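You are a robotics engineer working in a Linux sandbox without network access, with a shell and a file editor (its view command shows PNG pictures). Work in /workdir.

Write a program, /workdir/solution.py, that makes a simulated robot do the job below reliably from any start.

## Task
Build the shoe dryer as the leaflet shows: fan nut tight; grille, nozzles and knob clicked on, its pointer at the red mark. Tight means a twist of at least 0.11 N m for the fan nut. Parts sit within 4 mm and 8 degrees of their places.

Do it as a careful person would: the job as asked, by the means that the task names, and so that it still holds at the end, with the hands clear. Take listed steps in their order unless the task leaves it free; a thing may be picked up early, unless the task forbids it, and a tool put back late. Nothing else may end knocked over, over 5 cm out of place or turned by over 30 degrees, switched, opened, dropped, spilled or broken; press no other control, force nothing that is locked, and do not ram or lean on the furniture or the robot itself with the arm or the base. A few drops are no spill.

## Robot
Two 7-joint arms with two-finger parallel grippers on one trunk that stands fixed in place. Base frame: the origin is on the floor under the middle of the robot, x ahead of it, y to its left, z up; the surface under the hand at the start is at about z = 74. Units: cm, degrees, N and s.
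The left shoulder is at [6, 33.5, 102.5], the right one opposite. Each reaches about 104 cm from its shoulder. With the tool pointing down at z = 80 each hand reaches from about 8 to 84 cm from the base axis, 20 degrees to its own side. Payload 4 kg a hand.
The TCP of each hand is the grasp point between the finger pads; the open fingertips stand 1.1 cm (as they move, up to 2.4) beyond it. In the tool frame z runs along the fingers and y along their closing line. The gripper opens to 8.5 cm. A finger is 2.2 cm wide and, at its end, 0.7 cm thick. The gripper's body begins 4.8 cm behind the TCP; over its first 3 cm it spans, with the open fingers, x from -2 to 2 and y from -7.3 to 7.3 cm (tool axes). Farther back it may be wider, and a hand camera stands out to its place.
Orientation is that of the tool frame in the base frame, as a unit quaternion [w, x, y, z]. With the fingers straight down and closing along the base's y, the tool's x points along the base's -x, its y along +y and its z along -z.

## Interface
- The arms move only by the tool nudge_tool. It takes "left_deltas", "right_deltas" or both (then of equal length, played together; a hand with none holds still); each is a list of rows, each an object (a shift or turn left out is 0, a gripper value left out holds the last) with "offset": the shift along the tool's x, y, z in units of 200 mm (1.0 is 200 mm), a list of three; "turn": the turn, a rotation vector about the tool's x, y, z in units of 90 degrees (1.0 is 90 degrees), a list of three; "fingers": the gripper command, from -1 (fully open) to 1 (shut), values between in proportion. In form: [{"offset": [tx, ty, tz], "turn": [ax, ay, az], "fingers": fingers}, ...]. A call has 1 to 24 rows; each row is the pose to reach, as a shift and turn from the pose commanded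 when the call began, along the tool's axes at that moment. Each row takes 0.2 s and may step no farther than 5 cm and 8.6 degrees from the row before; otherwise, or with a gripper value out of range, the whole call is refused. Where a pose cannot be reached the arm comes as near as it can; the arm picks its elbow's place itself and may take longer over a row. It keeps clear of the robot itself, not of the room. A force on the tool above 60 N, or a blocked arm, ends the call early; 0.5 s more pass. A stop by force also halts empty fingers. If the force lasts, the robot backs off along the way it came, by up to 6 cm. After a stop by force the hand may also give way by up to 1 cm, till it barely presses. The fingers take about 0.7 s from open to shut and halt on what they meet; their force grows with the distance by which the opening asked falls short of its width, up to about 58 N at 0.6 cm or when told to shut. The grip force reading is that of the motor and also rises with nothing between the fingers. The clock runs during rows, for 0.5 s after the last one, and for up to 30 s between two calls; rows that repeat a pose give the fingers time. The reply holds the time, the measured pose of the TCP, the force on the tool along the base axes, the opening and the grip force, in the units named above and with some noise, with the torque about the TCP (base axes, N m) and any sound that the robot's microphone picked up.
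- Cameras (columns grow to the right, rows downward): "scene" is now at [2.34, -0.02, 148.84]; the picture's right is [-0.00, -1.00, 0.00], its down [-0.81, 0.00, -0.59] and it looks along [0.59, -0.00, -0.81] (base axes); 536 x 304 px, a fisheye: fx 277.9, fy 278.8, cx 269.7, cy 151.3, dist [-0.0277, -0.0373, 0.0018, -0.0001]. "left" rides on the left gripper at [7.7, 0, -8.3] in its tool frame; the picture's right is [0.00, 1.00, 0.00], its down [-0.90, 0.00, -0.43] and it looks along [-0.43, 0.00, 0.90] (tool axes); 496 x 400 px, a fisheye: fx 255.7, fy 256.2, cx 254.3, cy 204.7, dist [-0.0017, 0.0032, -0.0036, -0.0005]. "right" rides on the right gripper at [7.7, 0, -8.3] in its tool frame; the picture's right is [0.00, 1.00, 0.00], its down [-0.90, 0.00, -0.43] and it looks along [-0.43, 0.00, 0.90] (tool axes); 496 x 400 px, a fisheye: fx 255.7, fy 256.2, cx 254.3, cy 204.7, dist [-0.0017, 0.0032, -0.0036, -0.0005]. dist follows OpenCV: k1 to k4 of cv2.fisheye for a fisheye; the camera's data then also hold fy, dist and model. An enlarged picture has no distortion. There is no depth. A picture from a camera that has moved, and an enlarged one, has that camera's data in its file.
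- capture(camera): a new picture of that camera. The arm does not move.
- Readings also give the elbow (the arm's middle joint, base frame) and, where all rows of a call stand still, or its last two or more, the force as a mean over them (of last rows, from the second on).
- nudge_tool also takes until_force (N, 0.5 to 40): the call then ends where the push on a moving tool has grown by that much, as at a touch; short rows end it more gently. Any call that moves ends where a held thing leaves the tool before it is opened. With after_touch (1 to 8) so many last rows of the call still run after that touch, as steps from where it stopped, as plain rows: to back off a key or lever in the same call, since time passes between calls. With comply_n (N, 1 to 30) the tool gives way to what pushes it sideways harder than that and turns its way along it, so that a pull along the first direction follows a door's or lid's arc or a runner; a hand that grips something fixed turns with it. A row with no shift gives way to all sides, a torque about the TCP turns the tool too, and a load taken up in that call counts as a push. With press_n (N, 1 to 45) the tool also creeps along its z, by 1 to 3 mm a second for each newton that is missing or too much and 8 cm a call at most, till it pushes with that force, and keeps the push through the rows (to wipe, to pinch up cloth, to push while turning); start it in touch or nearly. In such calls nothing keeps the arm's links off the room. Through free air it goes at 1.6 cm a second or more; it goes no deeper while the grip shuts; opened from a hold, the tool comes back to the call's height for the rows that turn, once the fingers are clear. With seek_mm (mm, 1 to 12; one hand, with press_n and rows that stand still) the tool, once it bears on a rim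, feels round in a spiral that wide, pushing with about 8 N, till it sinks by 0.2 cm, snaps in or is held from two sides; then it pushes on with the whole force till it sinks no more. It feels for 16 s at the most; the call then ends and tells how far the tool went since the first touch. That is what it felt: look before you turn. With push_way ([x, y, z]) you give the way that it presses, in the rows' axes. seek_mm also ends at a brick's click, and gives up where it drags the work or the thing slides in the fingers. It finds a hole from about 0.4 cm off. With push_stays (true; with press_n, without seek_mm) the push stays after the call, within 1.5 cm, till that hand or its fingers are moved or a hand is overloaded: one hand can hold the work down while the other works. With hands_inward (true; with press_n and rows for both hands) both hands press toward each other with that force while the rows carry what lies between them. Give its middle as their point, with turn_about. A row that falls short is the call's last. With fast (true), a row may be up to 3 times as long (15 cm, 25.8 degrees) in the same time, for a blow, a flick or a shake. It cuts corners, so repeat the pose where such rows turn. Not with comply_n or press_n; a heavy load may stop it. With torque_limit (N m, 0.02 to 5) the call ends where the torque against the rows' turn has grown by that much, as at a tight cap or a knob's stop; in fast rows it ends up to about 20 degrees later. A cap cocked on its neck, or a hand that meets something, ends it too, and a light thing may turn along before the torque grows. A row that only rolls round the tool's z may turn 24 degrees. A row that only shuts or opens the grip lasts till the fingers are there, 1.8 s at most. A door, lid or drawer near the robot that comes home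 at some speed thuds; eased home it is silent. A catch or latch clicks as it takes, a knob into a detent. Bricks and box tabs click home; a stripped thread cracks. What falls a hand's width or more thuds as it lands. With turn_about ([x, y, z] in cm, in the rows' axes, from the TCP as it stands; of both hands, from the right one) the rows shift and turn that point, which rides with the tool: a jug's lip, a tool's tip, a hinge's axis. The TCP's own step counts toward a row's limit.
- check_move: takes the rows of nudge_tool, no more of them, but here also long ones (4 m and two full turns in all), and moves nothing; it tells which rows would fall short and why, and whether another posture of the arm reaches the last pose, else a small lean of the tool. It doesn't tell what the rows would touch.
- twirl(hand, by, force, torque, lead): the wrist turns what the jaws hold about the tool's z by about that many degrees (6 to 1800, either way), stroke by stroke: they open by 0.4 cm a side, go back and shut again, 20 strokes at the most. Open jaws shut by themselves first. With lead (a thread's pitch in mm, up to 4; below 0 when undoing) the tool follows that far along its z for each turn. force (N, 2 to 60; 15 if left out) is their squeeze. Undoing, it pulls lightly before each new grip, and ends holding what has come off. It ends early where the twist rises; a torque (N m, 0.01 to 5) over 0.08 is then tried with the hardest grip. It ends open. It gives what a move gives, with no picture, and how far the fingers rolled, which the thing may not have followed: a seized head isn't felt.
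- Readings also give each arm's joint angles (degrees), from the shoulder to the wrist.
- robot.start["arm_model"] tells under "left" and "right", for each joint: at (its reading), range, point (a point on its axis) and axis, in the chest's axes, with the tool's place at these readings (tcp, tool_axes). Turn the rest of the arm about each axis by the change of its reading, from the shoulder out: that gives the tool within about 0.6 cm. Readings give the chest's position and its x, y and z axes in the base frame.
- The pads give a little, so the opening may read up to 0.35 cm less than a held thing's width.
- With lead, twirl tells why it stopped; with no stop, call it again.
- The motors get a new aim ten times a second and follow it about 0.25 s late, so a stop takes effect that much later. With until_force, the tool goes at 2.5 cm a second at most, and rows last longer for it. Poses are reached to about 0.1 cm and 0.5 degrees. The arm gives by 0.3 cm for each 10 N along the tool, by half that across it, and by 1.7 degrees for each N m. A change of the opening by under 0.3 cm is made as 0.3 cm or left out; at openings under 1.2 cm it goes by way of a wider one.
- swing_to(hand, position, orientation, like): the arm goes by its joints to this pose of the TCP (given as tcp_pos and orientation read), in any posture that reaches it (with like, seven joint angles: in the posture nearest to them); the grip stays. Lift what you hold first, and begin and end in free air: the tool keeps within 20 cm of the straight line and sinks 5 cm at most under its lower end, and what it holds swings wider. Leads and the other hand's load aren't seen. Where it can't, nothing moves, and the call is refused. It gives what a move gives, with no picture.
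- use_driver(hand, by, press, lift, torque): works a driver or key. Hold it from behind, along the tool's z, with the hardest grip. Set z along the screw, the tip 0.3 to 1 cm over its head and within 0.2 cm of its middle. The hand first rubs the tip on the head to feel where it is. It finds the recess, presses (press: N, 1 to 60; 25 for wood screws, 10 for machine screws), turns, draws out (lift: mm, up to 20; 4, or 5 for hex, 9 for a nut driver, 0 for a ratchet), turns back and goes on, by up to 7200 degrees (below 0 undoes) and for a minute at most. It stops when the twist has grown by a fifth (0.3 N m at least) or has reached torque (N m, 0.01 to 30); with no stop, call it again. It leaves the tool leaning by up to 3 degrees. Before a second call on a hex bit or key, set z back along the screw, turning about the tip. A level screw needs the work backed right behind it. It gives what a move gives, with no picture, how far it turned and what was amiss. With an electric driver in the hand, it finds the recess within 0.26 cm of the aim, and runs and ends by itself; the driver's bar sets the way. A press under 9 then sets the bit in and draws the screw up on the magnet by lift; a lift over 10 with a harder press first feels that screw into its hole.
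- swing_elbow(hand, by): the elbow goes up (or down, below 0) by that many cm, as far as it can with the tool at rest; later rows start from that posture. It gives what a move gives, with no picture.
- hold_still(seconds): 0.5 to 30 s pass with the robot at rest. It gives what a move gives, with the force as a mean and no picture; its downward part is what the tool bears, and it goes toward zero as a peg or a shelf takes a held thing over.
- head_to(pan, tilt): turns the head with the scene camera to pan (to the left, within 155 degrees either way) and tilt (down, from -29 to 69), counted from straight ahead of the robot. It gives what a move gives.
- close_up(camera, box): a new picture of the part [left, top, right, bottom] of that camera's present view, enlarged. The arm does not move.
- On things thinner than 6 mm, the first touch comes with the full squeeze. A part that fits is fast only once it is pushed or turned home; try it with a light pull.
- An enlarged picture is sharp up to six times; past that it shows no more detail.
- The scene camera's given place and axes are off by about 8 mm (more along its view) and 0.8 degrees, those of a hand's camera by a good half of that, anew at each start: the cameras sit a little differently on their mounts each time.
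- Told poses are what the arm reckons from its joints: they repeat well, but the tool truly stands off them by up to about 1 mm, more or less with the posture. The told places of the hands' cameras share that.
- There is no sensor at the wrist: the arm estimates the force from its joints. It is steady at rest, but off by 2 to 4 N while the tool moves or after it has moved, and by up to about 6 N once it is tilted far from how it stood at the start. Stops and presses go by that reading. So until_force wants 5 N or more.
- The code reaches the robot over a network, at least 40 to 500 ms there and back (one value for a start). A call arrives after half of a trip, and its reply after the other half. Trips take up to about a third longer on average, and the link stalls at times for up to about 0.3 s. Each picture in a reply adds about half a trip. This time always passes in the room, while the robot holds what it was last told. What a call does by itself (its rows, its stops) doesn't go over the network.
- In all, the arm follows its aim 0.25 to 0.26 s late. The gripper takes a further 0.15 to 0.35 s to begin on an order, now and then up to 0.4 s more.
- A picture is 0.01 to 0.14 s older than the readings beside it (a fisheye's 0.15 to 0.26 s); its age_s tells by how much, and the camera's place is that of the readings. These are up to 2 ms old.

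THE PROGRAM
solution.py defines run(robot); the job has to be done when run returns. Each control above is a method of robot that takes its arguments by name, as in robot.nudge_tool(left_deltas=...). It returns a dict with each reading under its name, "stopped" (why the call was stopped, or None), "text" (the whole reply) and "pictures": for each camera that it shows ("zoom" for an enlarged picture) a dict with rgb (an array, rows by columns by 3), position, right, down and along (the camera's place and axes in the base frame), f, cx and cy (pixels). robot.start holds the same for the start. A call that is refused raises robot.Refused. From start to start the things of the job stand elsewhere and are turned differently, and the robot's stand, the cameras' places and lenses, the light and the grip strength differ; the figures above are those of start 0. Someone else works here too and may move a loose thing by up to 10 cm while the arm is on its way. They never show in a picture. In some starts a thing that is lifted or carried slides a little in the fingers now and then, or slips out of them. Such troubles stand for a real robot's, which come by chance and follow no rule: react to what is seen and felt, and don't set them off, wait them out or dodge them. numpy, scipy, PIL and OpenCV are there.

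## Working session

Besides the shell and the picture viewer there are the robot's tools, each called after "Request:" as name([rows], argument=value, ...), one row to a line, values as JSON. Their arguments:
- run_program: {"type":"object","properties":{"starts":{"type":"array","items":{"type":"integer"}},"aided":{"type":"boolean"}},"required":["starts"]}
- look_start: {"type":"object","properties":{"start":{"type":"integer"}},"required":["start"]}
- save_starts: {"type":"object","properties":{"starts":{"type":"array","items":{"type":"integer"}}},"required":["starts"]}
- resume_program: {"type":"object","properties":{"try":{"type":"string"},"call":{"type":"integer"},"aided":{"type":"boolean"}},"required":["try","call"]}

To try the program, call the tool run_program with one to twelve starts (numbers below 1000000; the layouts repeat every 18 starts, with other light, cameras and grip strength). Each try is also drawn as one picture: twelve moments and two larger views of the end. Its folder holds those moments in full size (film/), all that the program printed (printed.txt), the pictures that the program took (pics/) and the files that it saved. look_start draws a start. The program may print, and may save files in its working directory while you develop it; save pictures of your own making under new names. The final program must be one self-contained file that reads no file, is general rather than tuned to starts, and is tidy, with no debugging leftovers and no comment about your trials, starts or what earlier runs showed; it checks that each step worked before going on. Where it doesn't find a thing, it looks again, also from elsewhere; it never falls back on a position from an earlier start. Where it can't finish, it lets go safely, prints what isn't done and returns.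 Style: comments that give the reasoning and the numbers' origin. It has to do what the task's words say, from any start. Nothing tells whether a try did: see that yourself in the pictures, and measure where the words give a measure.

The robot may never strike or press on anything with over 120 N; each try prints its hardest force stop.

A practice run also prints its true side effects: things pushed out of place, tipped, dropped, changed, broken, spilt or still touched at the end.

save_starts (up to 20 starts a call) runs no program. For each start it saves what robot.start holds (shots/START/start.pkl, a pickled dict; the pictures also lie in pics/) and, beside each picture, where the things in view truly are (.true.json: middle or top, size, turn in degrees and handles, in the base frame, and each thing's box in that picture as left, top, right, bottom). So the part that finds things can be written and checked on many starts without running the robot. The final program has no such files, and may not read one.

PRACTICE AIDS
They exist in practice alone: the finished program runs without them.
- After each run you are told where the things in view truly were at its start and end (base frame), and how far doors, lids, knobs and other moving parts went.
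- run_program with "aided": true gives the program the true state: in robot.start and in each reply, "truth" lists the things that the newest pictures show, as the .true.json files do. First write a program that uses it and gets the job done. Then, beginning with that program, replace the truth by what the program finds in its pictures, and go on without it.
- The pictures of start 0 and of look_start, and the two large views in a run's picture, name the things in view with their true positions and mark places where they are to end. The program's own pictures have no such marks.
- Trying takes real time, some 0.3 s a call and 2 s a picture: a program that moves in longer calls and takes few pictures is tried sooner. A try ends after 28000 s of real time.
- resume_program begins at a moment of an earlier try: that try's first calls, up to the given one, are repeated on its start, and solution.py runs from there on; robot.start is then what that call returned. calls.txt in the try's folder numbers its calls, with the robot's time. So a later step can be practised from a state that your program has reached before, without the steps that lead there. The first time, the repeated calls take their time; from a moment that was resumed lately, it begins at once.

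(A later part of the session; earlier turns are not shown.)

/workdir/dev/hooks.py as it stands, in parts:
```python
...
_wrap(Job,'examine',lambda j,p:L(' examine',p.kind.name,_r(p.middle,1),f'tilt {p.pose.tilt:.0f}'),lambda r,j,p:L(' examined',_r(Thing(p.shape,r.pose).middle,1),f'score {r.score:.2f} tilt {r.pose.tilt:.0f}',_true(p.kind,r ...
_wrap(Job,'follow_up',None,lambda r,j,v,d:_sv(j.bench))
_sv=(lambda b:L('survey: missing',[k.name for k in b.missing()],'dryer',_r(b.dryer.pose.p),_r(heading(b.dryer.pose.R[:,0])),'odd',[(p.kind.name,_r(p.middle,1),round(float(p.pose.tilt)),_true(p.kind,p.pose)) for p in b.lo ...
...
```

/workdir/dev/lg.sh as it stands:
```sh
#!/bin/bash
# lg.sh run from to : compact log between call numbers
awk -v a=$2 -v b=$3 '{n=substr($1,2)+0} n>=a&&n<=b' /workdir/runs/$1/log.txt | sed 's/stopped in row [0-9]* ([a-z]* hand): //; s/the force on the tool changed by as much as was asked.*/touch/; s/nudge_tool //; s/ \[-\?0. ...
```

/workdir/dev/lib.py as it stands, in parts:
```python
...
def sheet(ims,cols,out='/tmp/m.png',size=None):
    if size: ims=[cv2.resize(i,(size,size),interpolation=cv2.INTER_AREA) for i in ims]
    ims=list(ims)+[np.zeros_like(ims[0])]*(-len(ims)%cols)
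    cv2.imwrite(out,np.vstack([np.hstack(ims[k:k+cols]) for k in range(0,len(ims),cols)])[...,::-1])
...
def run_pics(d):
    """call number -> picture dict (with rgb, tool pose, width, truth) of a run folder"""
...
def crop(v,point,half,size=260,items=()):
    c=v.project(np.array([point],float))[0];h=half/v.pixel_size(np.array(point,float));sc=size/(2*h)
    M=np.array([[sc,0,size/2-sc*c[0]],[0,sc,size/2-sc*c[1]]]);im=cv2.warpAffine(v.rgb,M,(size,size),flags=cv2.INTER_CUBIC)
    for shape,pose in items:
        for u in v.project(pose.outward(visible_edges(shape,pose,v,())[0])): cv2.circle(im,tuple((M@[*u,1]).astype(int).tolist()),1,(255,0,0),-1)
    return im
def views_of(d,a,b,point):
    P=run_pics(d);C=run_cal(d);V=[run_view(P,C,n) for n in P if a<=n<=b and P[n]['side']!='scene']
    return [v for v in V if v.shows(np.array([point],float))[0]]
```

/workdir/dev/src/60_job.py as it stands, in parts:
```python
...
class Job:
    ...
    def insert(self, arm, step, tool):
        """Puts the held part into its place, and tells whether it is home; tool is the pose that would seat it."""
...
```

Request:
run_program(starts=[1015,1016,1017,1018,1019,1020,1021,1022,1023], aided=true)

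```text
start 1015: the program ran to its end; ended at 868 s after 331 calls; force stops 0; side effects: none; picture: runs/021_start1015/film.png
truly, at the start (base frame, cm): fan wheel middle [58.2, -35.8, 76.3], turned -34.0 degrees; dust filter middle [34.1, -44.4, 75.9], turned -78.0 degrees; scent cartridge middle [33.3, -32.1, 77.4], turned 82.0 degrees; lint strainer middle [42.5, 9.0, 75.6], turned -90.0 degrees; long air pipe middle [62.5, 30.0, 81.9], turned -90.0 degrees; lint strainer middle [42.5, 16.0, 75.6], turned -90.0 degrees; long air pipe middle [62.5, 16.0, 81.9], turned -90.0 degrees; lint strainer middle [42.5, 23.0, 75.6], turned -90.0 degrees; short air pipe middle [62.5, 9.0, 79.4], turned -90.0 degrees; lint strainer middle [42.5, 30.0, 75.6], turned -90.0 degrees; short air pipe middle [62.5, 23.0, 79.4], turned -90.0 degrees; fan nut middle [47.0, -33.7, 75.5], turned -144.0 degrees; fan grille middle [60.5, -49.5, 76.7], turned -90.0 degrees; timer knob middle [42.9, -51.9, 75.9], turned 39.0 degrees; blue shoe nozzle middle [52.0, 9.0, 78.0], turned -90.0 degrees; blue shoe nozzle middle [52.0, 24.0, 78.0], turned -90.0 degrees
truly, at the end (base frame, cm): fan wheel middle [54.1, -12.0, 78.2], turned -1.0 degrees; dust filter middle [54.2, -12.0, 82.1], turned -34.0 degrees; scent cartridge middle [63.8, -11.9, 80.4], turned 90.0 degrees; lint strainer middle [42.5, 9.0, 75.6], turned -90.0 degrees; long air pipe middle [62.5, 30.0, 81.9], turned -90.0 degrees; lint strainer middle [42.5, 16.0, 75.6], turned -90.0 degrees; long air pipe middle [62.5, 16.0, 81.9], turned -90.0 degrees; lint strainer middle [42.5, 23.0, 75.6], turned -90.0 degrees; short air pipe middle [62.5, 9.0, 79.4], turned -90.0 degrees; lint strainer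 middle [42.5, 30.0, 75.6], turned -90.0 degrees; short air pipe middle [62.5, 23.0, 79.4], turned -90.0 degrees; fan nut middle [54.1, -12.0, 80.3], turned -77.0 degrees; fan grille middle [54.1, -12.0, 83.6], turned -44.0 degrees; timer knob middle [44.3, -12.0, 81.5], turned -91.0 degrees; blue shoe nozzle middle [52.0, 9.0, 78.0], turned -90.0 degrees; blue shoe nozzle middle [52.0, 24.0, 78.0], turned -90.0 degrees
Trouble: the fingers did not get the grille.
Trouble: the strainer has slid too deep between the fingers.
     ~^^^^^^^^
  File "solution.py", line 1446, in survey
    self.follow_up(self.close_views(Thing(ZONE, Pose(place).at_height(bench.level(0)))))
    ~~~~~~~~~~~~~~^^^^^^^^^^^^^^^^^^^^^^^^^^^^^^^^^^^^^^^^^^^^^^^^^^^^^^^^^^^^^^^^^^^^^^
  File "solution.py", line 1780, in f
    if after: after(r,*a,**k)
              ~~~~~^^^^^^^^^^
TypeError: <lambda>() missing 1 required positional argument: 'd'

start 1016: the program ran to its end; ended at 687 s after 226 calls; force stops 0; side effects: none; picture: runs/021_start1016/film.png
truly, at the start (base frame, cm): fan wheel middle [61.5, -30.5, 76.3], turned -90.0 degrees; dust filter middle [34.8, -42.7, 75.9], turned 50.0 degrees; scent cartridge middle [46.1, -36.7, 77.4], turned 54.0 degrees; lint strainer middle [42.5, 14.0, 75.6], turned -90.0 degrees; long air pipe middle [65.9, 35.2, 81.9], turned 43.0 degrees; lint strainer middle [42.5, 21.0, 75.6], turned -90.0 degrees; long air pipe middle [62.5, 21.0, 81.9], turned -90.0 degrees; lint strainer middle [42.5, 28.0, 75.6], turned -90.0 degrees; short air pipe middle [62.5, 14.0, 79.4], turned -90.0 degrees; lint strainer middle [42.5, 35.0, 75.6], turned -90.0 degrees; short air pipe middle [62.5, 28.0, 79.4], turned -90.0 degrees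; fan nut middle [50.9, -30.1, 75.5], turned 170.0 degrees; fan grille middle [60.5, -44.5, 76.7], turned -90.0 degrees; timer knob middle [49.5, -45.7, 75.9], turned -83.0 degrees; blue shoe nozzle middle [52.0, 14.0, 78.0], turned -90.0 degrees; blue shoe nozzle middle [52.0, 29.0, 78.0], turned -90.0 degrees
truly, at the end (base frame, cm): fan wheel middle [54.1, -7.0, 78.2], turned -81.0 degrees; dust filter middle [54.2, -7.0, 82.2], turned 91.0 degrees; scent cartridge middle [46.1, -36.7, 77.4], turned 54.0 degrees; lint strainer middle [42.5, 14.0, 75.6], turned -90.0 degrees; long air pipe middle [65.9, 35.2, 81.9], turned 43.0 degrees; lint strainer middle [42.5, 21.0, 75.6], turned -90.0 degrees; long air pipe middle [62.5, 21.0, 81.9], turned -90.0 degrees; lint strainer middle [42.5, 28.0, 75.6], turned -90.0 degrees; short air pipe middle [62.5, 14.0, 79.4], turned -90.0 degrees; lint strainer middle [42.5, 35.0, 75.6], turned -90.0 degrees; short air pipe middle [62.5, 28.0, 79.4], turned -90.0 degrees; fan nut middle [54.1, -7.0, 80.3], turned -168.0 degrees; fan grille middle [60.5, -44.5, 76.7], turned -90.0 degrees; timer knob middle [49.5, -45.7, 75.9], turned -83.0 degrees; blue shoe nozzle middle [52.0, 14.0, 78.0], turned -90.0 degrees; blue shoe nozzle middle [52.0, 29.0, 78.0], turned -90.0 degrees
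Trouble: the dryer is not to be seen.
Trouble: the filter is not home.
     ~^^^^^^^^
  File "solution.py", line 1446, in survey
    self.follow_up(self.close_views(Thing(ZONE, Pose(place).at_height(bench.level(0)))))
    ~~~~~~~~~~~~~~^^^^^^^^^^^^^^^^^^^^^^^^^^^^^^^^^^^^^^^^^^^^^^^^^^^^^^^^^^^^^^^^^^^^^^
  File "solution.py", line 1780, in f
    if after: after(r,*a,**k)
              ~~~~~^^^^^^^^^^
TypeError: <lambda>() missing 1 required positional argument: 'd'

start 1017: the program ran to its end; ended at 799 s after 322 calls; force stops 0; side effects: none; picture: runs/021_start1017/film.png
truly, at the start (base frame, cm): fan wheel middle [32.1, -37.9, 76.3], turned -24.0 degrees; dust filter middle [38.5, -51.7, 75.9], turned -145.0 degrees; scent cartridge middle [56.4, -36.8, 77.4], turned 53.0 degrees; lint strainer middle [42.5, 9.0, 75.6], turned -90.0 degrees; long air pipe middle [63.2, 32.6, 82.0], turned -3.0 degrees; lint strainer middle [42.5, 16.0, 75.6], turned -90.0 degrees; long air pipe middle [62.5, 16.0, 81.9], turned -90.0 degrees; lint strainer middle [42.5, 23.0, 75.6], turned -90.0 degrees; short air pipe middle [62.5, 9.0, 79.4], turned -90.0 degrees; lint strainer middle [44.0, 31.6, 75.6], turned -177.0 degrees; short air pipe middle [62.5, 23.0, 79.4], turned -90.0 degrees; fan nut middle [50.6, -55.3, 75.5], turned 171.0 degrees; fan grille middle [60.5, -49.5, 76.7], turned -90.0 degrees; timer knob middle [45.9, -40.4, 75.9], turned 178.0 degrees; blue shoe nozzle middle [52.0, 9.0, 78.0], turned -90.0 degrees; blue shoe nozzle middle [52.0, 24.0, 78.0], turned -90.0 degrees
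truly, at the end (base frame, cm): fan wheel middle [54.1, -12.0, 78.2], turned 20.0 degrees; dust filter middle [54.1, -12.0, 82.1], turned -86.0 degrees; scent cartridge middle [63.8, -11.9, 80.4], turned 90.0 degrees; lint strainer middle [42.5, 9.0, 75.6], turned -90.0 degrees; long air pipe middle [63.3, 32.6, 81.9], turned -1.0 degrees; lint strainer middle [62.6, -22.8, 80.6], turned -119.0 degrees; long air pipe middle [62.5, 16.0, 81.9], turned -90.0 degrees; lint strainer middle [42.5, 23.0, 75.6], turned -90.0 degrees; short air pipe middle [62.5, 9.0, 79.4], turned -90.0 degrees; lint strainer middle [44.0, 31.6, 75.6], turned -177.0 degrees; short air pipe middle [62.5, 23.0, 79.4], turned -90.0 degrees; fan nut middle [54.1, -12.0, 80.3], turned -151.0 degrees; fan grille middle [54.1, -12.0, 83.6], turned -45.0 degrees; timer knob middle [44.3, -12.0, 81.5], turned -92.0 degrees; blue shoe nozzle middle [57.2, 8.7, 78.0], turned -93.0 degrees; blue shoe nozzle middle [52.0, 24.0, 78.0], turned -90.0 degrees
Trouble: the strainer is not home.
     ~^^^^^^^^
  File "solution.py", line 1446, in survey
    self.follow_up(self.close_views(Thing(ZONE, Pose(place).at_height(bench.level(0)))))
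    ~~~~~~~~~~~~~~^^^^^^^^^^^^^^^^^^^^^^^^^^^^^^^^^^^^^^^^^^^^^^^^^^^^^^^^^^^^^^^^^^^^^^
  File "solution.py", line 1780, in f
    if after: after(r,*a,**k)
              ~~~~~^^^^^^^^^^
TypeError: <lambda>() missing 1 required positional argument: 'd'

start 1018: the program ran to its end; ended at 786 s after 304 calls; force stops 0; side effects: none; picture: runs/021_start1018/film.png
truly, at the start (base frame, cm): fan wheel middle [61.5, -30.5, 76.3], turned -90.0 degrees; dust filter middle [38.5, -45.0, 75.9], turned -47.0 degrees; scent cartridge middle [51.3, -25.7, 77.4], turned 169.0 degrees; lint strainer middle [42.5, 14.0, 75.6], turned -90.0 degrees; long air pipe middle [67.7, 37.1, 81.9], turned 81.0 degrees; lint strainer middle [42.5, 21.0, 75.6], turned -90.0 degrees; long air pipe middle [62.5, 21.0, 81.9], turned -90.0 degrees; lint strainer middle [42.5, 28.0, 75.6], turned -90.0 degrees; short air pipe middle [62.5, 14.0, 79.4], turned -90.0 degrees; lint strainer middle [43.3, 37.2, 75.6], turned -64.0 degrees; short air pipe middle [62.5, 28.0, 79.4], turned -90.0 degrees; fan nut middle [32.5, -35.9, 75.5], turned 135.0 degrees; fan grille middle [60.5, -44.5, 76.7], turned -90.0 degrees; timer knob middle [54.2, -31.0, 75.9], turned 72.0 degrees; blue shoe nozzle middle [52.0, 14.0, 78.0], turned -90.0 degrees; blue shoe nozzle middle [52.0, 29.0, 78.0], turned -90.0 degrees
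truly, at the end (base frame, cm): fan wheel middle [54.0, -6.9, 78.2], turned -59.0 degrees; dust filter middle [54.1, -6.9, 82.1], turned -7.0 degrees; scent cartridge middle [63.8, -6.8, 80.4], turned 90.0 degrees; lint strainer middle [62.6, -17.7, 78.6], turned -135.0 degrees; long air pipe middle [75.8, 36.0, 75.8], turned 91.0 degrees; lint strainer middle [62.6, 3.9, 78.6], turned -105.0 degrees; long air pipe middle [62.5, 21.0, 81.9], turned -90.0 degrees; lint strainer middle [45.6, -17.8, 78.6], turned -40.0 degrees; short air pipe middle [62.5, 14.0, 79.4], turned -90.0 degrees; lint strainer middle [45.6, 3.8, 78.6], turned -99.0 degrees; short air pipe middle [62.5, 28.0, 79.4], turned -90.0 degrees; fan nut middle [54.1, -6.9, 80.3], turned 172.0 degrees; fan grille middle [54.1, -6.9, 83.6], turned -45.0 degrees; timer knob middle [44.3, -6.9, 81.5], turned -90.0 degrees; blue shoe nozzle middle [52.0, 14.0, 78.0], turned -90.0 degrees; blue shoe nozzle middle [52.0, 29.0, 78.0], turned -90.0 degrees
Trouble: a part slipped out of the fingers.
     ~^^^^^^^^
  File "solution.py", line 1446, in survey
    self.follow_up(self.close_views(Thing(ZONE, Pose(place).at_height(bench.level(0)))))
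    ~~~~~~~~~~~~~~^^^^^^^^^^^^^^^^^^^^^^^^^^^^^^^^^^^^^^^^^^^^^^^^^^^^^^^^^^^^^^^^^^^^^^
  File "solution.py", line 1780, in f
    if after: after(r,*a,**k)
              ~~~~~^^^^^^^^^^
TypeError: <lambda>() missing 1 required positional argument: 'd'

start 1019: the program ran to its end; ended at 557 s after 187 calls; force stops 0; side effects: none; picture: runs/021_start1019/film.png
truly, at the start (base frame, cm): fan wheel middle [57.2, -29.2, 76.3], turned -115.0 degrees; dust filter middle [42.7, -47.3, 75.9], turned -95.0 degrees; scent cartridge middle [46.0, -40.0, 77.4], turned 1.0 degrees; lint strainer middle [47.5, 14.0, 75.6], turned -90.0 degrees; long air pipe middle [67.5, 35.0, 81.9], turned -90.0 degrees; lint strainer middle [47.5, 21.0, 75.6], turned -90.0 degrees; long air pipe middle [67.5, 21.0, 81.9], turned -90.0 degrees; lint strainer middle [47.5, 28.0, 75.6], turned -90.0 degrees; short air pipe middle [67.5, 14.0, 79.4], turned -90.0 degrees; lint strainer middle [47.5, 35.0, 75.6], turned -90.0 degrees; short air pipe middle [67.5, 28.0, 79.4], turned -90.0 degrees; fan nut middle [42.7, -33.0, 75.5], turned -168.0 degrees; fan grille middle [66.6, -41.8, 76.7], turned -172.0 degrees; timer knob middle [52.8, -39.3, 75.9], turned 133.0 degrees; blue shoe nozzle middle [57.0, 14.0, 78.0], turned -90.0 degrees; blue shoe nozzle middle [57.0, 29.0, 78.0], turned -90.0 degrees
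truly, at the end (base frame, cm): fan wheel middle [59.1, -6.9, 78.2], turned -115.0 degrees; dust filter middle [59.0, -7.0, 82.1], turned -20.0 degrees; scent cartridge middle [46.0, -40.0, 77.4], turned 1.0 degrees; lint strainer middle [47.5, 14.0, 75.6], turned -90.0 degrees; long air pipe middle [67.5, 35.0, 81.9], turned -90.0 degrees; lint strainer middle [47.5, 21.0, 75.6], turned -90.0 degrees; long air pipe middle [67.5, 21.0, 81.9], turned -90.0 degrees; lint strainer middle [47.5, 28.0, 75.6], turned -90.0 degrees; short air pipe middle [67.5, 14.0, 79.4], turned -90.0 degrees; lint strainer middle [47.5, 35.0, 75.6], turned -90.0 degrees; short air pipe middle [67.5, 28.0, 79.4], turned -90.0 degrees; fan nut middle [59.0, -7.0, 80.3], turned -100.0 degrees; fan grille middle [64.6, -32.0, 76.7], turned -168.0 degrees; timer knob middle [52.8, -39.3, 75.9], turned 133.0 degrees; blue shoe nozzle middle [57.0, 14.0, 78.0], turned -90.0 degrees; blue shoe nozzle middle [57.0, 29.0, 78.0], turned -90.0 degrees
Trouble: a part slipped out of the fingers.
Trouble: a part slipped out of the fingers.
     ~^^^^^^^^
  File "solution.py", line 1446, in survey
    self.follow_up(self.close_views(Thing(ZONE, Pose(place).at_height(bench.level(0)))))
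    ~~~~~~~~~~~~~~^^^^^^^^^^^^^^^^^^^^^^^^^^^^^^^^^^^^^^^^^^^^^^^^^^^^^^^^^^^^^^^^^^^^^^
  File "solution.py", line 1780, in f
    if after: after(r,*a,**k)
              ~~~~~^^^^^^^^^^
TypeError: <lambda>() missing 1 required positional argument: 'd'

start 1020: the program ran to its end; ended at 953 s after 437 calls; force stops 0; side effects: none; picture: runs/021_start1020/film.png
truly, at the start (base frame, cm): fan wheel middle [55.3, -26.0, 76.3], turned 33.0 degrees; dust filter middle [27.8, -25.4, 75.9], turned 54.0 degrees; scent cartridge middle [36.0, -34.9, 77.4], turned 14.0 degrees; lint strainer middle [37.5, 19.0, 75.6], turned -90.0 degrees; long air pipe middle [54.1, 42.6, 81.9], turned 58.0 degrees; lint strainer middle [61.0, 42.5, 75.6], turned 117.0 degrees; long air pipe middle [57.5, 26.0, 81.9], turned -90.0 degrees; lint strainer middle [37.5, 33.0, 75.6], turned -90.0 degrees; short air pipe middle [57.5, 19.0, 79.4], turned -90.0 degrees; lint strainer middle [39.8, 42.1, 75.6], turned -99.0 degrees; short air pipe middle [57.5, 33.0, 79.4], turned -90.0 degrees; fan nut middle [37.8, -41.0, 75.5], turned -145.0 degrees; fan grille middle [55.5, -39.5, 76.7], turned -90.0 degrees; timer knob middle [46.4, -46.2, 75.9], turned 174.0 degrees; blue shoe nozzle middle [47.0, 19.0, 78.0], turned -90.0 degrees; blue shoe nozzle middle [47.0, 34.0, 78.0], turned -90.0 degrees
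truly, at the end (base frame, cm): fan wheel middle [49.1, -2.1, 78.2], turned 51.0 degrees; dust filter middle [49.1, -2.1, 82.0], turned 88.0 degrees; scent cartridge middle [58.8, -1.9, 80.4], turned 90.0 degrees; lint strainer middle [57.6, -12.8, 78.6], turned -135.0 degrees; long air pipe middle [57.6, 8.8, 86.4], turned 13.0 degrees; lint strainer middle [40.7, 8.8, 78.6], turned -116.0 degrees; long air pipe middle [57.6, -12.8, 86.4], turned -165.0 degrees; lint strainer middle [57.7, 8.8, 78.6], turned -104.0 degrees; short air pipe middle [40.6, 8.9, 83.9], turned -91.0 degrees; lint strainer middle [40.6, -12.8, 78.6], turned -138.0 degrees; short air pipe middle [40.6, -12.8, 83.9], turned -150.0 degrees; fan nut middle [49.1, -2.0, 80.3], turned -65.0 degrees; fan grille middle [49.1, -2.0, 83.6], turned -60.0 degrees; timer knob middle [39.3, -2.0, 81.5], turned -91.0 degrees; blue shoe nozzle middle [57.6, -12.8, 95.0], turned -150.0 degrees; blue shoe nozzle middle [57.6, 8.8, 95.0], turned 164.0 degrees
The shoe dryer is built.

start 1021: the program ran to its end; ended at 1159 s after 461 calls; force stops 0; side effects: none; picture: runs/021_start1021/film.png
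truly, at the start (base frame, cm): fan wheel middle [57.0, -19.4, 76.3], turned 95.0 degrees; dust filter middle [28.0, -27.6, 75.9], turned -114.0 degrees; scent cartridge middle [31.1, -16.0, 77.4], turned -27.0 degrees; lint strainer middle [37.5, 24.0, 75.6], turned -90.0 degrees; long air pipe middle [53.6, 46.4, 81.9], turned 81.0 degrees; lint strainer middle [37.5, 31.0, 75.6], turned -90.0 degrees; long air pipe middle [57.5, 31.0, 81.9], turned -90.0 degrees; lint strainer middle [37.5, 38.0, 75.6], turned -90.0 degrees; short air pipe middle [57.5, 24.0, 79.4], turned -90.0 degrees; lint strainer middle [37.3, 46.9, 75.6], turned -1.0 degrees; short air pipe middle [68.0, 47.0, 75.8], turned -87.0 degrees; fan nut middle [37.5, -37.8, 75.5], turned -80.0 degrees; fan grille middle [54.1, -37.6, 76.7], turned 68.0 degrees; timer knob middle [37.4, -31.9, 75.9], turned -82.0 degrees; blue shoe nozzle middle [47.0, 24.0, 78.0], turned -90.0 degrees; blue shoe nozzle middle [47.0, 39.0, 78.0], turned -90.0 degrees
truly, at the end (base frame, cm): fan wheel middle [49.1, 3.0, 78.2], turned 112.0 degrees; dust filter middle [49.1, 3.1, 82.0], turned -67.0 degrees; scent cartridge middle [58.8, 3.0, 80.4], turned 90.0 degrees; lint strainer middle [57.7, -7.7, 78.6], turned -120.0 degrees; long air pipe middle [57.6, -7.8, 86.4], turned 22.0 degrees; lint strainer middle [40.7, 13.8, 78.6], turned -105.0 degrees; long air pipe middle [57.6, 13.9, 86.4], turned -105.0 degrees; lint strainer middle [40.6, -7.8, 78.6], turned -164.0 degrees; short air pipe middle [40.6, -7.7, 83.9], turned 165.0 degrees; lint strainer middle [57.6, 13.8, 78.6], turned -47.0 degrees; short air pipe middle [40.6, 13.9, 83.9], turned 180.0 degrees; fan nut middle [49.1, 3.1, 80.3], turned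 4.0 degrees; fan grille middle [49.1, 3.1, 83.6], turned 113.0 degrees; timer knob middle [39.3, 3.0, 81.5], turned -89.0 degrees; blue shoe nozzle middle [57.5, -7.7, 95.1], turned -120.0 degrees; blue shoe nozzle middle [57.6, 13.9, 95.0], turned 180.0 degrees
The shoe dryer is built.

start 1022: the program ran to its end; ended at 991 s after 455 calls; force stops 0; side effects: none; picture: runs/021_start1022/film.png
truly, at the start (base frame, cm): fan wheel middle [56.5, -25.5, 76.3], turned -90.0 degrees; dust filter middle [33.4, -38.9, 75.9], turned -40.0 degrees; scent cartridge middle [48.6, -23.9, 77.4], turned 130.0 degrees; lint strainer middle [37.5, 19.0, 75.6], turned -90.0 degrees; long air pipe middle [62.6, 42.5, 81.9], turned 1.0 degrees; lint strainer middle [37.5, 26.0, 75.6], turned -90.0 degrees; long air pipe middle [57.5, 26.0, 81.9], turned -90.0 degrees; lint strainer middle [37.5, 33.0, 75.6], turned -90.0 degrees; short air pipe middle [57.5, 19.0, 79.4], turned -90.0 degrees; lint strainer middle [37.5, 40.0, 75.6], turned -90.0 degrees; short air pipe middle [53.9, 42.6, 79.4], turned -166.0 degrees; fan nut middle [35.2, -21.0, 75.5], turned 11.0 degrees; fan grille middle [56.3, -40.2, 76.7], turned -104.0 degrees; timer knob middle [41.9, -28.0, 75.9], turned -102.0 degrees; blue shoe nozzle middle [47.0, 19.0, 78.0], turned -90.0 degrees; blue shoe nozzle middle [47.0, 34.0, 78.0], turned -90.0 degrees
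truly, at the end (base frame, cm): fan wheel middle [49.1, -1.9, 78.2], turned -105.0 degrees; dust filter middle [49.2, -2.0, 82.0], turned 2.0 degrees; scent cartridge middle [58.8, -1.9, 80.4], turned 90.0 degrees; lint strainer middle [57.6, -12.8, 78.6], turned -134.0 degrees; long air pipe middle [57.5, -12.8, 86.4], turned -89.0 degrees; lint strainer middle [57.6, 8.8, 78.6], turned -86.0 degrees; long air pipe middle [57.6, 8.8, 86.4], turned -105.0 degrees; lint strainer middle [40.6, 8.8, 78.6], turned -104.0 degrees; short air pipe middle [40.5, 8.8, 83.9], turned -165.0 degrees; lint strainer middle [40.6, -12.8, 78.6], turned -179.0 degrees; short air pipe middle [40.6, -12.7, 83.9], turned 120.0 degrees; fan nut middle [49.1, -2.0, 80.3], turned 64.0 degrees; fan grille middle [49.1, -2.0, 83.6], turned -74.0 degrees; timer knob middle [39.3, -2.0, 81.5], turned -90.0 degrees; blue shoe nozzle middle [57.5, -12.8, 95.0], turned -149.0 degrees; blue shoe nozzle middle [57.6, 8.8, 95.0], turned 165.0 degrees
Trouble: the fingers met something beside the fan wheel.
The shoe dryer is built.

start 1023: the program ran to its end; ended at 946 s after 420 calls; force stops 0; side effects: none; picture: runs/021_start1023/film.png
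truly, at the start (base frame, cm): fan wheel middle [50.0, -24.0, 76.3], turned -81.0 degrees; dust filter middle [28.4, -34.7, 75.9], turned 158.0 degrees; scent cartridge middle [38.7, -36.3, 77.4], turned -70.0 degrees; lint strainer middle [37.5, 19.0, 75.6], turned -90.0 degrees; long air pipe middle [57.5, 40.0, 81.9], turned -90.0 degrees; lint strainer middle [37.5, 26.0, 75.6], turned -90.0 degrees; long air pipe middle [57.5, 26.0, 81.9], turned -90.0 degrees; lint strainer middle [37.5, 33.0, 75.6], turned -90.0 degrees; short air pipe middle [57.5, 19.0, 79.4], turned -90.0 degrees; lint strainer middle [37.5, 40.0, 75.6], turned -90.0 degrees; short air pipe middle [57.5, 33.0, 79.4], turned -90.0 degrees; fan nut middle [39.5, -22.0, 75.5], turned -169.0 degrees; fan grille middle [55.5, -39.5, 76.7], turned -90.0 degrees; timer knob middle [39.6, -27.6, 75.9], turned -73.0 degrees; blue shoe nozzle middle [47.0, 19.0, 78.0], turned -90.0 degrees; blue shoe nozzle middle [47.0, 34.0, 78.0], turned -90.0 degrees
truly, at the end (base frame, cm): fan wheel middle [49.1, -2.1, 78.2], turned -70.0 degrees; dust filter middle [49.1, -2.0, 82.0], turned -158.0 degrees; scent cartridge middle [58.8, -1.9, 80.4], turned -90.0 degrees; lint strainer middle [57.6, -12.7, 78.6], turned -135.0 degrees; long air pipe middle [57.6, 8.8, 86.4], turned -135.0 degrees; lint strainer middle [57.7, 8.8, 78.6], turned -90.0 degrees; long air pipe middle [57.6, -12.8, 86.4], turned -165.0 degrees; lint strainer middle [40.6, 8.8, 78.6], turned -106.0 degrees; short air pipe middle [40.6, 8.9, 83.9], turned -90.0 degrees; lint strainer middle [40.6, -12.8, 78.6], turned -180.0 degrees; short air pipe middle [40.6, -12.7, 83.9], turned -150.0 degrees; fan nut middle [49.1, -2.0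, 80.3], turned -141.0 degrees; fan grille middle [49.1, -2.0, 83.6], turned -60.0 degrees; timer knob middle [39.3, -2.0, 81.5], turned -89.0 degrees; blue shoe nozzle middle [57.6, -12.9, 95.0], turned -135.0 degrees; blue shoe nozzle middle [57.6, 8.8, 95.0], turned 165.0 degrees
The shoe dryer is built.
```

```bash
cd /workdir; sed -i "s/lambda r,j,v,d:_sv(j.bench)/lambda r,j,*a:_sv(j.bench)/" dev/hooks.py; grep -n "follow_up" dev/hooks.py; for s in 15 16 17 18 19 22; do echo "== $s"; grep -n "TROUBLE" runs/021_start10$s/log.txt | cut -c1-200; done; echo; grep -h -A0 "inserted" runs/021_*/log.txt | wc -l
```

```text
64:_wrap(Job,'follow_up',None,lambda r,j,*a:_sv(j.bench))
== 15
76:[129 464s] TROUBLE Trouble the fingers did not get the grille ['advance', 'install', 'pick']
138:[243 663s] TROUBLE Trouble the strainer has slid too deep between the fingers ['advance', 'install', 'aim']
== 16
5:[44 96s] TROUBLE Trouble the dryer is not to be seen ['begin', 'find_dryer']
85:[184 576s] TROUBLE Trouble the filter is not home ['advance', 'install']
== 17
140:[229 585s] TROUBLE Trouble the strainer is not home ['advance', 'install']
== 18
169:[262 689s] TROUBLE Trouble a part slipped out of the fingers ['advance', 'install', 'carry', 'move', 'follow', 'nudge']
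== 19
19:[60 155s] TROUBLE Trouble a part slipped out of the fingers ['advance', 'install', 'carry', 'travel', 'go', 'follow', 'nudge']
87:[159 502s] TROUBLE Trouble a part slipped out of the fingers ['advance', 'install', 'carry', 'travel', 'go', 'follow', 'nudge']
== 22
10:[51 134s] TROUBLE Trouble the fingers met something beside the fan wheel ['advance', 'install', 'pick']

201
```

```bash
cd /workdir; for s in 15 17 18 20 21 22 23; do echo "== $s"; awk '/== step/{on=/strainer/} on' runs/021_start10$s/log.txt | grep -E "plan|see_load|inserted|inspect p|inspect N|pressed|TROUBLE" | sed 's/ shown.*moved/ mv/; s/merit.*from/from/; s/, /,/g' | cut -c1-150 | head -18; done
```

```text
== 15
[233 643s]  plan right tilt 0 from [42.5,16.0,74.9] ptilt 0 to [62.4,-22.7,81.6]
[243 663s]   fit see_load strainer score 0.86 mv [0.01,0.03,0.83] [0.2,-0.6,0.0] err[-0.07,0.03,0.11] truetilt 0
[243 663s] TROUBLE Trouble the strainer has slid too deep between the fingers ['advance','install','aim']
[247 671s]   fit see_load strainer score 0.84 mv [0.04,0.04,0.01] [-0.7,0.7,0.0] err[0.02,-0.0,0.08] truetilt 0
[274 723s]   inspect None
[278 731s]   pressed proud 2.53
[279 731s]   inspect None
== 17
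[209 550s]  plan right tilt 0 from [42.5,15.9,74.9] ptilt 0 to [62.6,-22.8,81.5]
[219 569s]   fit see_load strainer score 0.83 mv [0.03,-0.0,0.03] [0.1,-0.2,-0.0] err[-0.03,0.01,0.01] truetilt 0
[221 573s]   inserted gap 3.57 xy [0.15,-0.02] home True
[224 577s]   inspect None
[228 585s]   pressed proud 2.57
[229 585s]   inspect None
[229 585s] TROUBLE Trouble the strainer is not home ['advance','install']
[252 624s]   inspect None
[256 632s]   pressed proud 2.57
[257 632s]   inspect None
== 18
[196 560s]  plan right tilt 0 from [42.5,14.0,75.0] ptilt 0 to [62.5,-17.9,81.6]
[206 580s]   fit see_load strainer score 0.81 mv [0.05,-0.01,-0.02] [0.0,-0.2,-0.0] err[0.03,-0.13,0.14] truetilt 0
[208 586s]   inserted gap 3.30 xy [0.01,0.03] home True
[211 589s]   inspect proud 0.07
[211 589s]  plan right tilt 10 from [42.9,20.9,75.0] ptilt 0 to [62.4,3.7,81.6]
[220 607s]   fit see_load strainer score 0.80 mv [0.08,0.0,0.03] [0.6,-1.0,0.0] err[0.02,-0.16,0.13] truetilt 1
[222 612s]   inserted gap 3.37 xy [0.05,0.07] home True
[225 615s]   inspect proud 0.09
[225 615s]  plan right tilt 10 from [42.6,28.0,75.0] ptilt 0 to [45.5,-17.8,81.6]
[235 635s]   fit see_load strainer score 0.81 mv [0.01,0.01,0.06] [0.4,-0.0,-0.0] err[-0.02,-0.14,0.15] truetilt 0
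[237 640s]   inserted gap 3.48 xy [0.04,0.01] home True
[240 644s]   inspect proud 0.14
[240 644s]  plan left tilt 0 from [43.5,37.1,75.0] ptilt 0 to [45.6,3.7,81.6]
[250 666s]   fit see_load strainer score 0.87 mv [-0.05,0.02,-0.03] [-0.2,-0.3,0.0] err[-0.03,0.01,0.1] truetilt 0
[252 671s]   inserted gap 3.45 xy [0.1,0.03] home True
[255 675s]   inspect proud 0.03
== 20
[185 532s]  plan right tilt 0 from [37.4,19.1,74.9] ptilt 0 to [57.5,-12.8,81.6]
[195 551s]   fit see_load strainer score 0.90 mv [-0.03,-0.02,0.03] [0.3,-1.0,0.0] err[-0.11,-0.07,0.04] truetilt 0
[197 555s]   inserted gap 3.56 xy [0.03,0.06] home True
[200 559s]   inspect proud 0.07
[200 559s]  plan left tilt 0 from [37.5,32.9,74.9] ptilt 0 to [57.4,8.8,81.6]
[210 580s]   fit see_load strainer score 0.86 mv [-0.01,-0.01,-0.04] [-0.0,-0.1,-0.0] err[-0.01,-0.08,-0.01] truetilt 0
[212 584s]   inserted gap 3.43 xy [0.04,0.03] home True
[215 588s]   inspect proud -0.02
[215 588s]  plan left tilt 0 from [40.2,42.0,74.9] ptilt 0 to [40.4,-12.8,81.6]
[225 607s]   fit see_load strainer score 0.84 mv [-0.05,0.02,-0.1] [-0.3,-0.2,0.0] err[-0.08,-0.05,-0.0] truetilt 0
[227 612s]   inserted gap 3.41 xy [-0.03,-0.02] home True
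[230 615s]   inspect proud 0.03
[230 615s]  plan left tilt 10 from [61.0,42.4,74.9] ptilt 0 to [40.7,8.8,81.6]
[241 641s]   fit see_load strainer score 0.82 mv [-0.04,-0.06,-0.05] [-0.5,0.1,-0.0] err[-0.01,-0.1,-0.03] truetilt 1
[243 645s]   inserted gap 3.49 xy [0.05,-0.02] home True
[246 649s]   inspect proud 0.05
== 21
[213 651s]  plan right tilt 10 from [37.5,24.1,74.9] ptilt 0 to [57.5,-7.7,81.6]
[223 677s]   fit see_load strainer score 0.84 mv [0.04,0.08,0.03] [0.3,-0.5,-0.0] err[0.01,0.01,0.1] truetilt 1
[225 683s]   inserted gap 3.45 xy [0.09,0.03] home True
[228 687s]   inspect proud 0.01
[228 687s]  plan left tilt 0 from [37.4,47.0,74.9] ptilt 0 to [57.5,13.9,81.6]
[238 710s]   fit see_load strainer score 0.80 mv [-0.06,0.06,-0.02] [-0.1,-0.5,-0.0] err[-0.01,-0.01,0.07] truetilt 0
[240 716s]   inserted gap 3.45 xy [0.04,-0.06] home True
[243 720s]   inspect proud 0.08
[243 720s]  plan left tilt 0 from [37.5,38.0,74.9] ptilt 0 to [40.7,-7.7,81.6]
[253 742s]   fit see_load strainer score 0.90 mv [0.03,0.0,-0.0] [-0.1,-0.1,0.0] err[-0.03,0.01,0.11] truetilt 0
[255 748s]   inserted gap 3.43 xy [0.02,-0.11] home True
[258 752s]   inspect proud 0.13
[258 752s]  plan left tilt 0 from [37.7,31.0,74.9] ptilt 0 to [40.6,13.9,81.6]
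[267 770s]   fit see_load strainer score 0.86 mv [-0.04,0.03,0.03] [-0.2,-0.3,-0.0] err[0.01,0.06,0.04] truetilt 0
[269 776s]   inserted gap 3.48 xy [0.01,-0.05] home True
[272 780s]   inspect proud 0.06
== 22
[211 582s]  plan right tilt 0 from [37.4,19.0,74.8] ptilt 0 to [57.5,-12.7,81.5]
[221 601s]   fit see_load strainer score 0.85 mv [-0.04,-0.01,-0.03] [0.1,-0.3,-0.0] err[-0.05,-0.03,-0.02] truetilt 0
[223 606s]   inserted gap 3.57 xy [0.07,-0.02] home True
[226 610s]   inspect proud 0.02
[226 610s]  plan right tilt 10 from [37.4,26.0,74.8] ptilt 0 to [57.4,8.8,81.5]
[235 627s]   fit see_load strainer score 0.81 mv [-0.07,-0.05,-0.07] [0.6,-0.6,-0.0] err[0.05,-0.01,-0.03] truetilt 1
[237 631s]   inserted gap 3.55 xy [0.11,0.04] home True
[240 635s]   inspect proud 0.44
[240 635s]  plan left tilt 0 from [37.5,40.0,74.8] ptilt 0 to [40.8,-12.6,81.5]
[251 658s]   fit see_load strainer score 0.87 mv [-0.0,-0.01,0.08] [-0.2,-0.1,0.0] err[-0.06,0.04,0.03] truetilt 0
[253 663s]   inserted gap 3.50 xy [0.04,-0.07] home True
[256 667s]   inspect proud 0.16
[256 667s]  plan left tilt 0 from [37.5,33.0,74.8] ptilt 0 to [40.5,8.9,81.5]
[265 684s]   fit see_load strainer score 0.87 mv [-0.02,0.01,0.04] [0.0,0.0,-0.0] err[-0.04,0.04,-0.03] truetilt 1
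[267 688s]   inserted gap 3.62 xy [0.01,0.02] home True
[270 692s]   inspect proud 0.13
== 23
[197 553s]  plan right tilt 0 from [37.5,19.0,74.9] ptilt 0 to [57.4,-12.8,81.5]
[207 573s]   fit see_load strainer score 0.85 mv [0.02,-0.01,0.01] [0.1,-0.5,-0.0] err[-0.12,-0.0,-0.04] truetilt 1
[209 578s]   inserted gap 3.53 xy [0.08,0.03] home True
[212 582s]   inspect proud 0.10
[212 582s]  plan right tilt 10 from [37.4,26.1,74.9] ptilt 0 to [57.4,8.8,81.5]
[221 599s]   fit see_load strainer score 0.81 mv [-0.01,-0.03,0.21] [1.2,-1.2,-0.0] err[-0.08,-0.01,-0.02] truetilt 1
[223 604s]   inserted gap 3.75 xy [0.02,0.0] home True
[226 608s]   inspect proud 0.18
[226 608s]  plan left tilt 0 from [37.6,39.9,74.9] ptilt 0 to [40.6,-12.7,81.5]
[237 632s]   fit see_load strainer score 0.88 mv [-0.03,-0.05,0.02] [-0.3,-0.2,-0.0] err[-0.02,0.07,0.03] truetilt 0
[239 636s]   inserted gap 3.60 xy [0.09,-0.08] home True
[242 640s]   inspect proud 0.03
[242 640s]  plan left tilt 0 from [37.5,32.9,74.9] ptilt 0 to [40.5,8.8,81.5]
[251 658s]   fit see_load strainer score 0.85 mv [0.03,-0.02,0.03] [-0.2,-0.3,-0.0] err[-0.0,0.04,0.03] truetilt 0
[253 663s]   inserted gap 3.62 xy [0.02,-0.02] home True
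[256 666s]   inspect proud 0.17
```

```bash
cd /workdir; dev/lg.sh 021_start1017 209 330 170 | head -40; python3 - <<'EOF'
import sys;sys.path.insert(0,'dev')
from lib import *
d='runs/021_start1017';P=run_pics(d)
for n in (219,224,229,252):
    print(n,[t for t in P[n]['truth'] if t['name']=='lint strainer' and t['centre'][0]>60])
V=views_of(d,219,252,[62.6,-22.8,81.3])
sheet([crop(v,[62.6,-22.8,81.3],4,300) for v in V[:8]],4)
EOF
```

```text
[209 550s]   fit identify cartridge score 0.87 shown 0.72 n 201 moved [-0.03, 0.11, 0.06] err[-0.02, 0.0, 0.0] truetilt 0 dyaw -0
[209 550s]   fit identify cartridge score 0.87 shown 0.72 n 201 moved [-0.02, 0.11, -0.64] err[-0.02, 0.0, 0.01] truetilt 0 dyaw -0
[209 550s]   fit identify cartridge score 0.65 shown 0.74 n 208 moved [-0.05, 0.1, -1.23] err[-0.05, -0.01, 0.12] truetilt 0 dyaw -0
[209 550s]   fit identify cartridge score 0.48 shown 1.00 n 312 moved [-0.01, 0.1, 0.13] err[-0.01, -0.0, 2.18] truetilt 0 dyaw -0
[209 550s]   fit identify cartridge score 0.48 shown 1.00 n 312 moved [-0.01, 0.1, -0.56] err[-0.01, -0.0, 2.19] truetilt 0 dyaw -0
[209 550s]   inspect proud 0.06
[209 550s] == step 6 strainer
[209 550s]  plan right tilt 0 merit -1.0 from [42.5, 15.9, 74.9] ptilt 0 to [62.6, -22.8, 81.5]
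[212 554s]   fit pick strainer score 0.82 shown 1.00 n 517 moved [0.0, -0.0, 0.02] err[0.02, -0.06, 0.06] truetilt 0
[212 554s]   fit pick strainer score 0.56 shown 1.00 n 607 moved [-0.05, -0.05, 0.01] err[-0.02, -0.11, 0.07] truetilt 0
[215 562s]   gripped 3.07
[219 569s]   fit see_load strainer score 0.83 shown 1.00 n 259 moved [0.03, -0.0, 0.03] [0.1, -0.2, -0.0] err[-0.03, 0.01, 0.01] truetilt 0
[219 569s]   fit aim dryer score 0.68 shown 0.21 n 193 moved [-0.1, -0.02, 0.0] [0.0, 0.0, 0.2] [54.01, -12.02, 80.4]
[219 569s]   fit aim dryer score 0.82 shown 1.00 n 144 moved [0.03, 0.0, -0.02] [62.56, -22.79, 80.38]
[221 573s]   inserted gap 3.57 xy [0.15, -0.02] home True
[224 577s]   fit identify strainer score 0.30 shown 0.51 n 230 moved [0.03, -0.11, 0.21] err[-0.04, -0.1, -1.9] truetilt 12
[224 577s]   fit identify strainer score 0.48 shown 0.69 n 332 moved [0.02, -0.09, 0.79] err[-0.05, -0.09, -0.61] truetilt 12
[224 577s]   inspect None
[227 583s]     {'until_force': 9} z 84.31 F [-0.3, -0.3, 1.2] touch
[228 585s]   pressed proud 2.57
[229 585s]   fit identify strainer score 0.41 shown 0.33 n 142 moved [0.05, -0.13, -0.47] err[-0.02, -0.22, -2.58] truetilt 15
[229 585s]   fit identify strainer score 0.46 shown 0.66 n 305 moved [0.06, -0.03, 0.77] err[-0.01, -0.13, -0.63] truetilt 15
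[229 585s]   inspect None
[229 585s] TROUBLE Trouble the strainer is not home ['advance', 'install']
[250 616s]   fit refined dryer score 0.76 shown 0.40 n 1909 moved [0.09, -0.0, 0.0] [0.0, 0.0, -0.1] [54.1, -12.02, 80.4]
[250 616s]  try_place
[252 624s]   fit identify strainer score 0.32 shown 0.48 n 205 moved [0.03, -0.1, -0.38] err[0.04, -0.22, -2.48] truetilt 15
[252 624s]   fit identify strainer score 0.49 shown 0.69 n 321 moved [0.0, -0.01, 0.78] err[0.01, -0.13, -0.62] truetilt 15
[252 624s]   inspect None
[255 630s]     {'until_force': 9} z 84.31 F [-0.5, -2.1, 2.3] touch
[256 632s]   pressed proud 2.57
[257 632s]   fit identify strainer score 0.39 shown 0.34 n 145 moved [0.05, -0.1, -0.44] err[0.06, -0.12, -2.44] truetilt 17
[257 632s]   fit identify strainer score 0.44 shown 0.71 n 326 moved [-0.07, -0.03, 0.64] err[-0.06, -0.04, -0.66] truetilt 17
[257 632s]   inspect None
[263 642s]   fit identify strainer score 0.74 shown 0.73 n 167 moved [0.13, 0.07, -0.32] [6.4, -0.9, 0.1] err[-0.26, 0.13, 0.34] truetilt 17
[263 642s]   fit identify strainer score 0.56 shown 0.45 n 105 moved [0.31, -0.4, 0.02] [-9.5, -4.4, 0.1] err[-16.83, -0.54, -0.22] truetilt 17
[263 642s]   fit identify strainer score 0.00 shown 0.00 n 0 moved [0.0, 0.0, 0.0] err[-20.3, -32.62, 0.51] truetilt 0
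[263 642s]   fit identify strainer score 0.64 shown 0.65 n 97 moved [0.34, -0.1, -0.12] [4.9, 0.6, -0.1] err[-0.06, 21.52, 0.53] truetilt 17
[263 642s]   fit identify strainer score 0.57 shown 0.62 n 94 moved [-0.01, -0.07, 0.37] [3.4, 1.3, -0.1] err[3.6, -10.93, 6.02] truetilt 0
[263 642s]   fit identify strainer score 0.48 shown 0.23 n 33 moved [0.01, -0.13, -0.05] [1.8, 0.0, -0.0] err[2.91, -9.57, 4.7] truetilt 0
219 [{'name': 'lint strainer', 'centre': [62.7, -22.8, 89.3], 'size': [3.2, 3.2, 1.5], 'yaw': -120.0, 'tilt': 0, 'foot_top_z': [88.5, 90.0]}]
224 [{'name': 'lint strainer', 'centre': [62.6, -22.8, 80.7], 'size': [3.2, 3.2, 1.5], 'yaw': -119.0, 'tilt': 12, 'foot_top_z': [79.5, 81.8]}]
229 [{'name': 'lint strainer', 'centre': [62.6, -22.7, 80.7], 'size': [3.2, 3.2, 1.5], 'yaw': -120.0, 'tilt': 15, 'foot_top_z': [79.4, 81.9]}]
252 [{'name': 'lint strainer', 'centre': [62.6, -22.7, 80.7], 'size': [3.2, 3.2, 1.5], 'yaw': -120.0, 'tilt': 15, 'foot_top_z': [79.4, 81.9]}]
```

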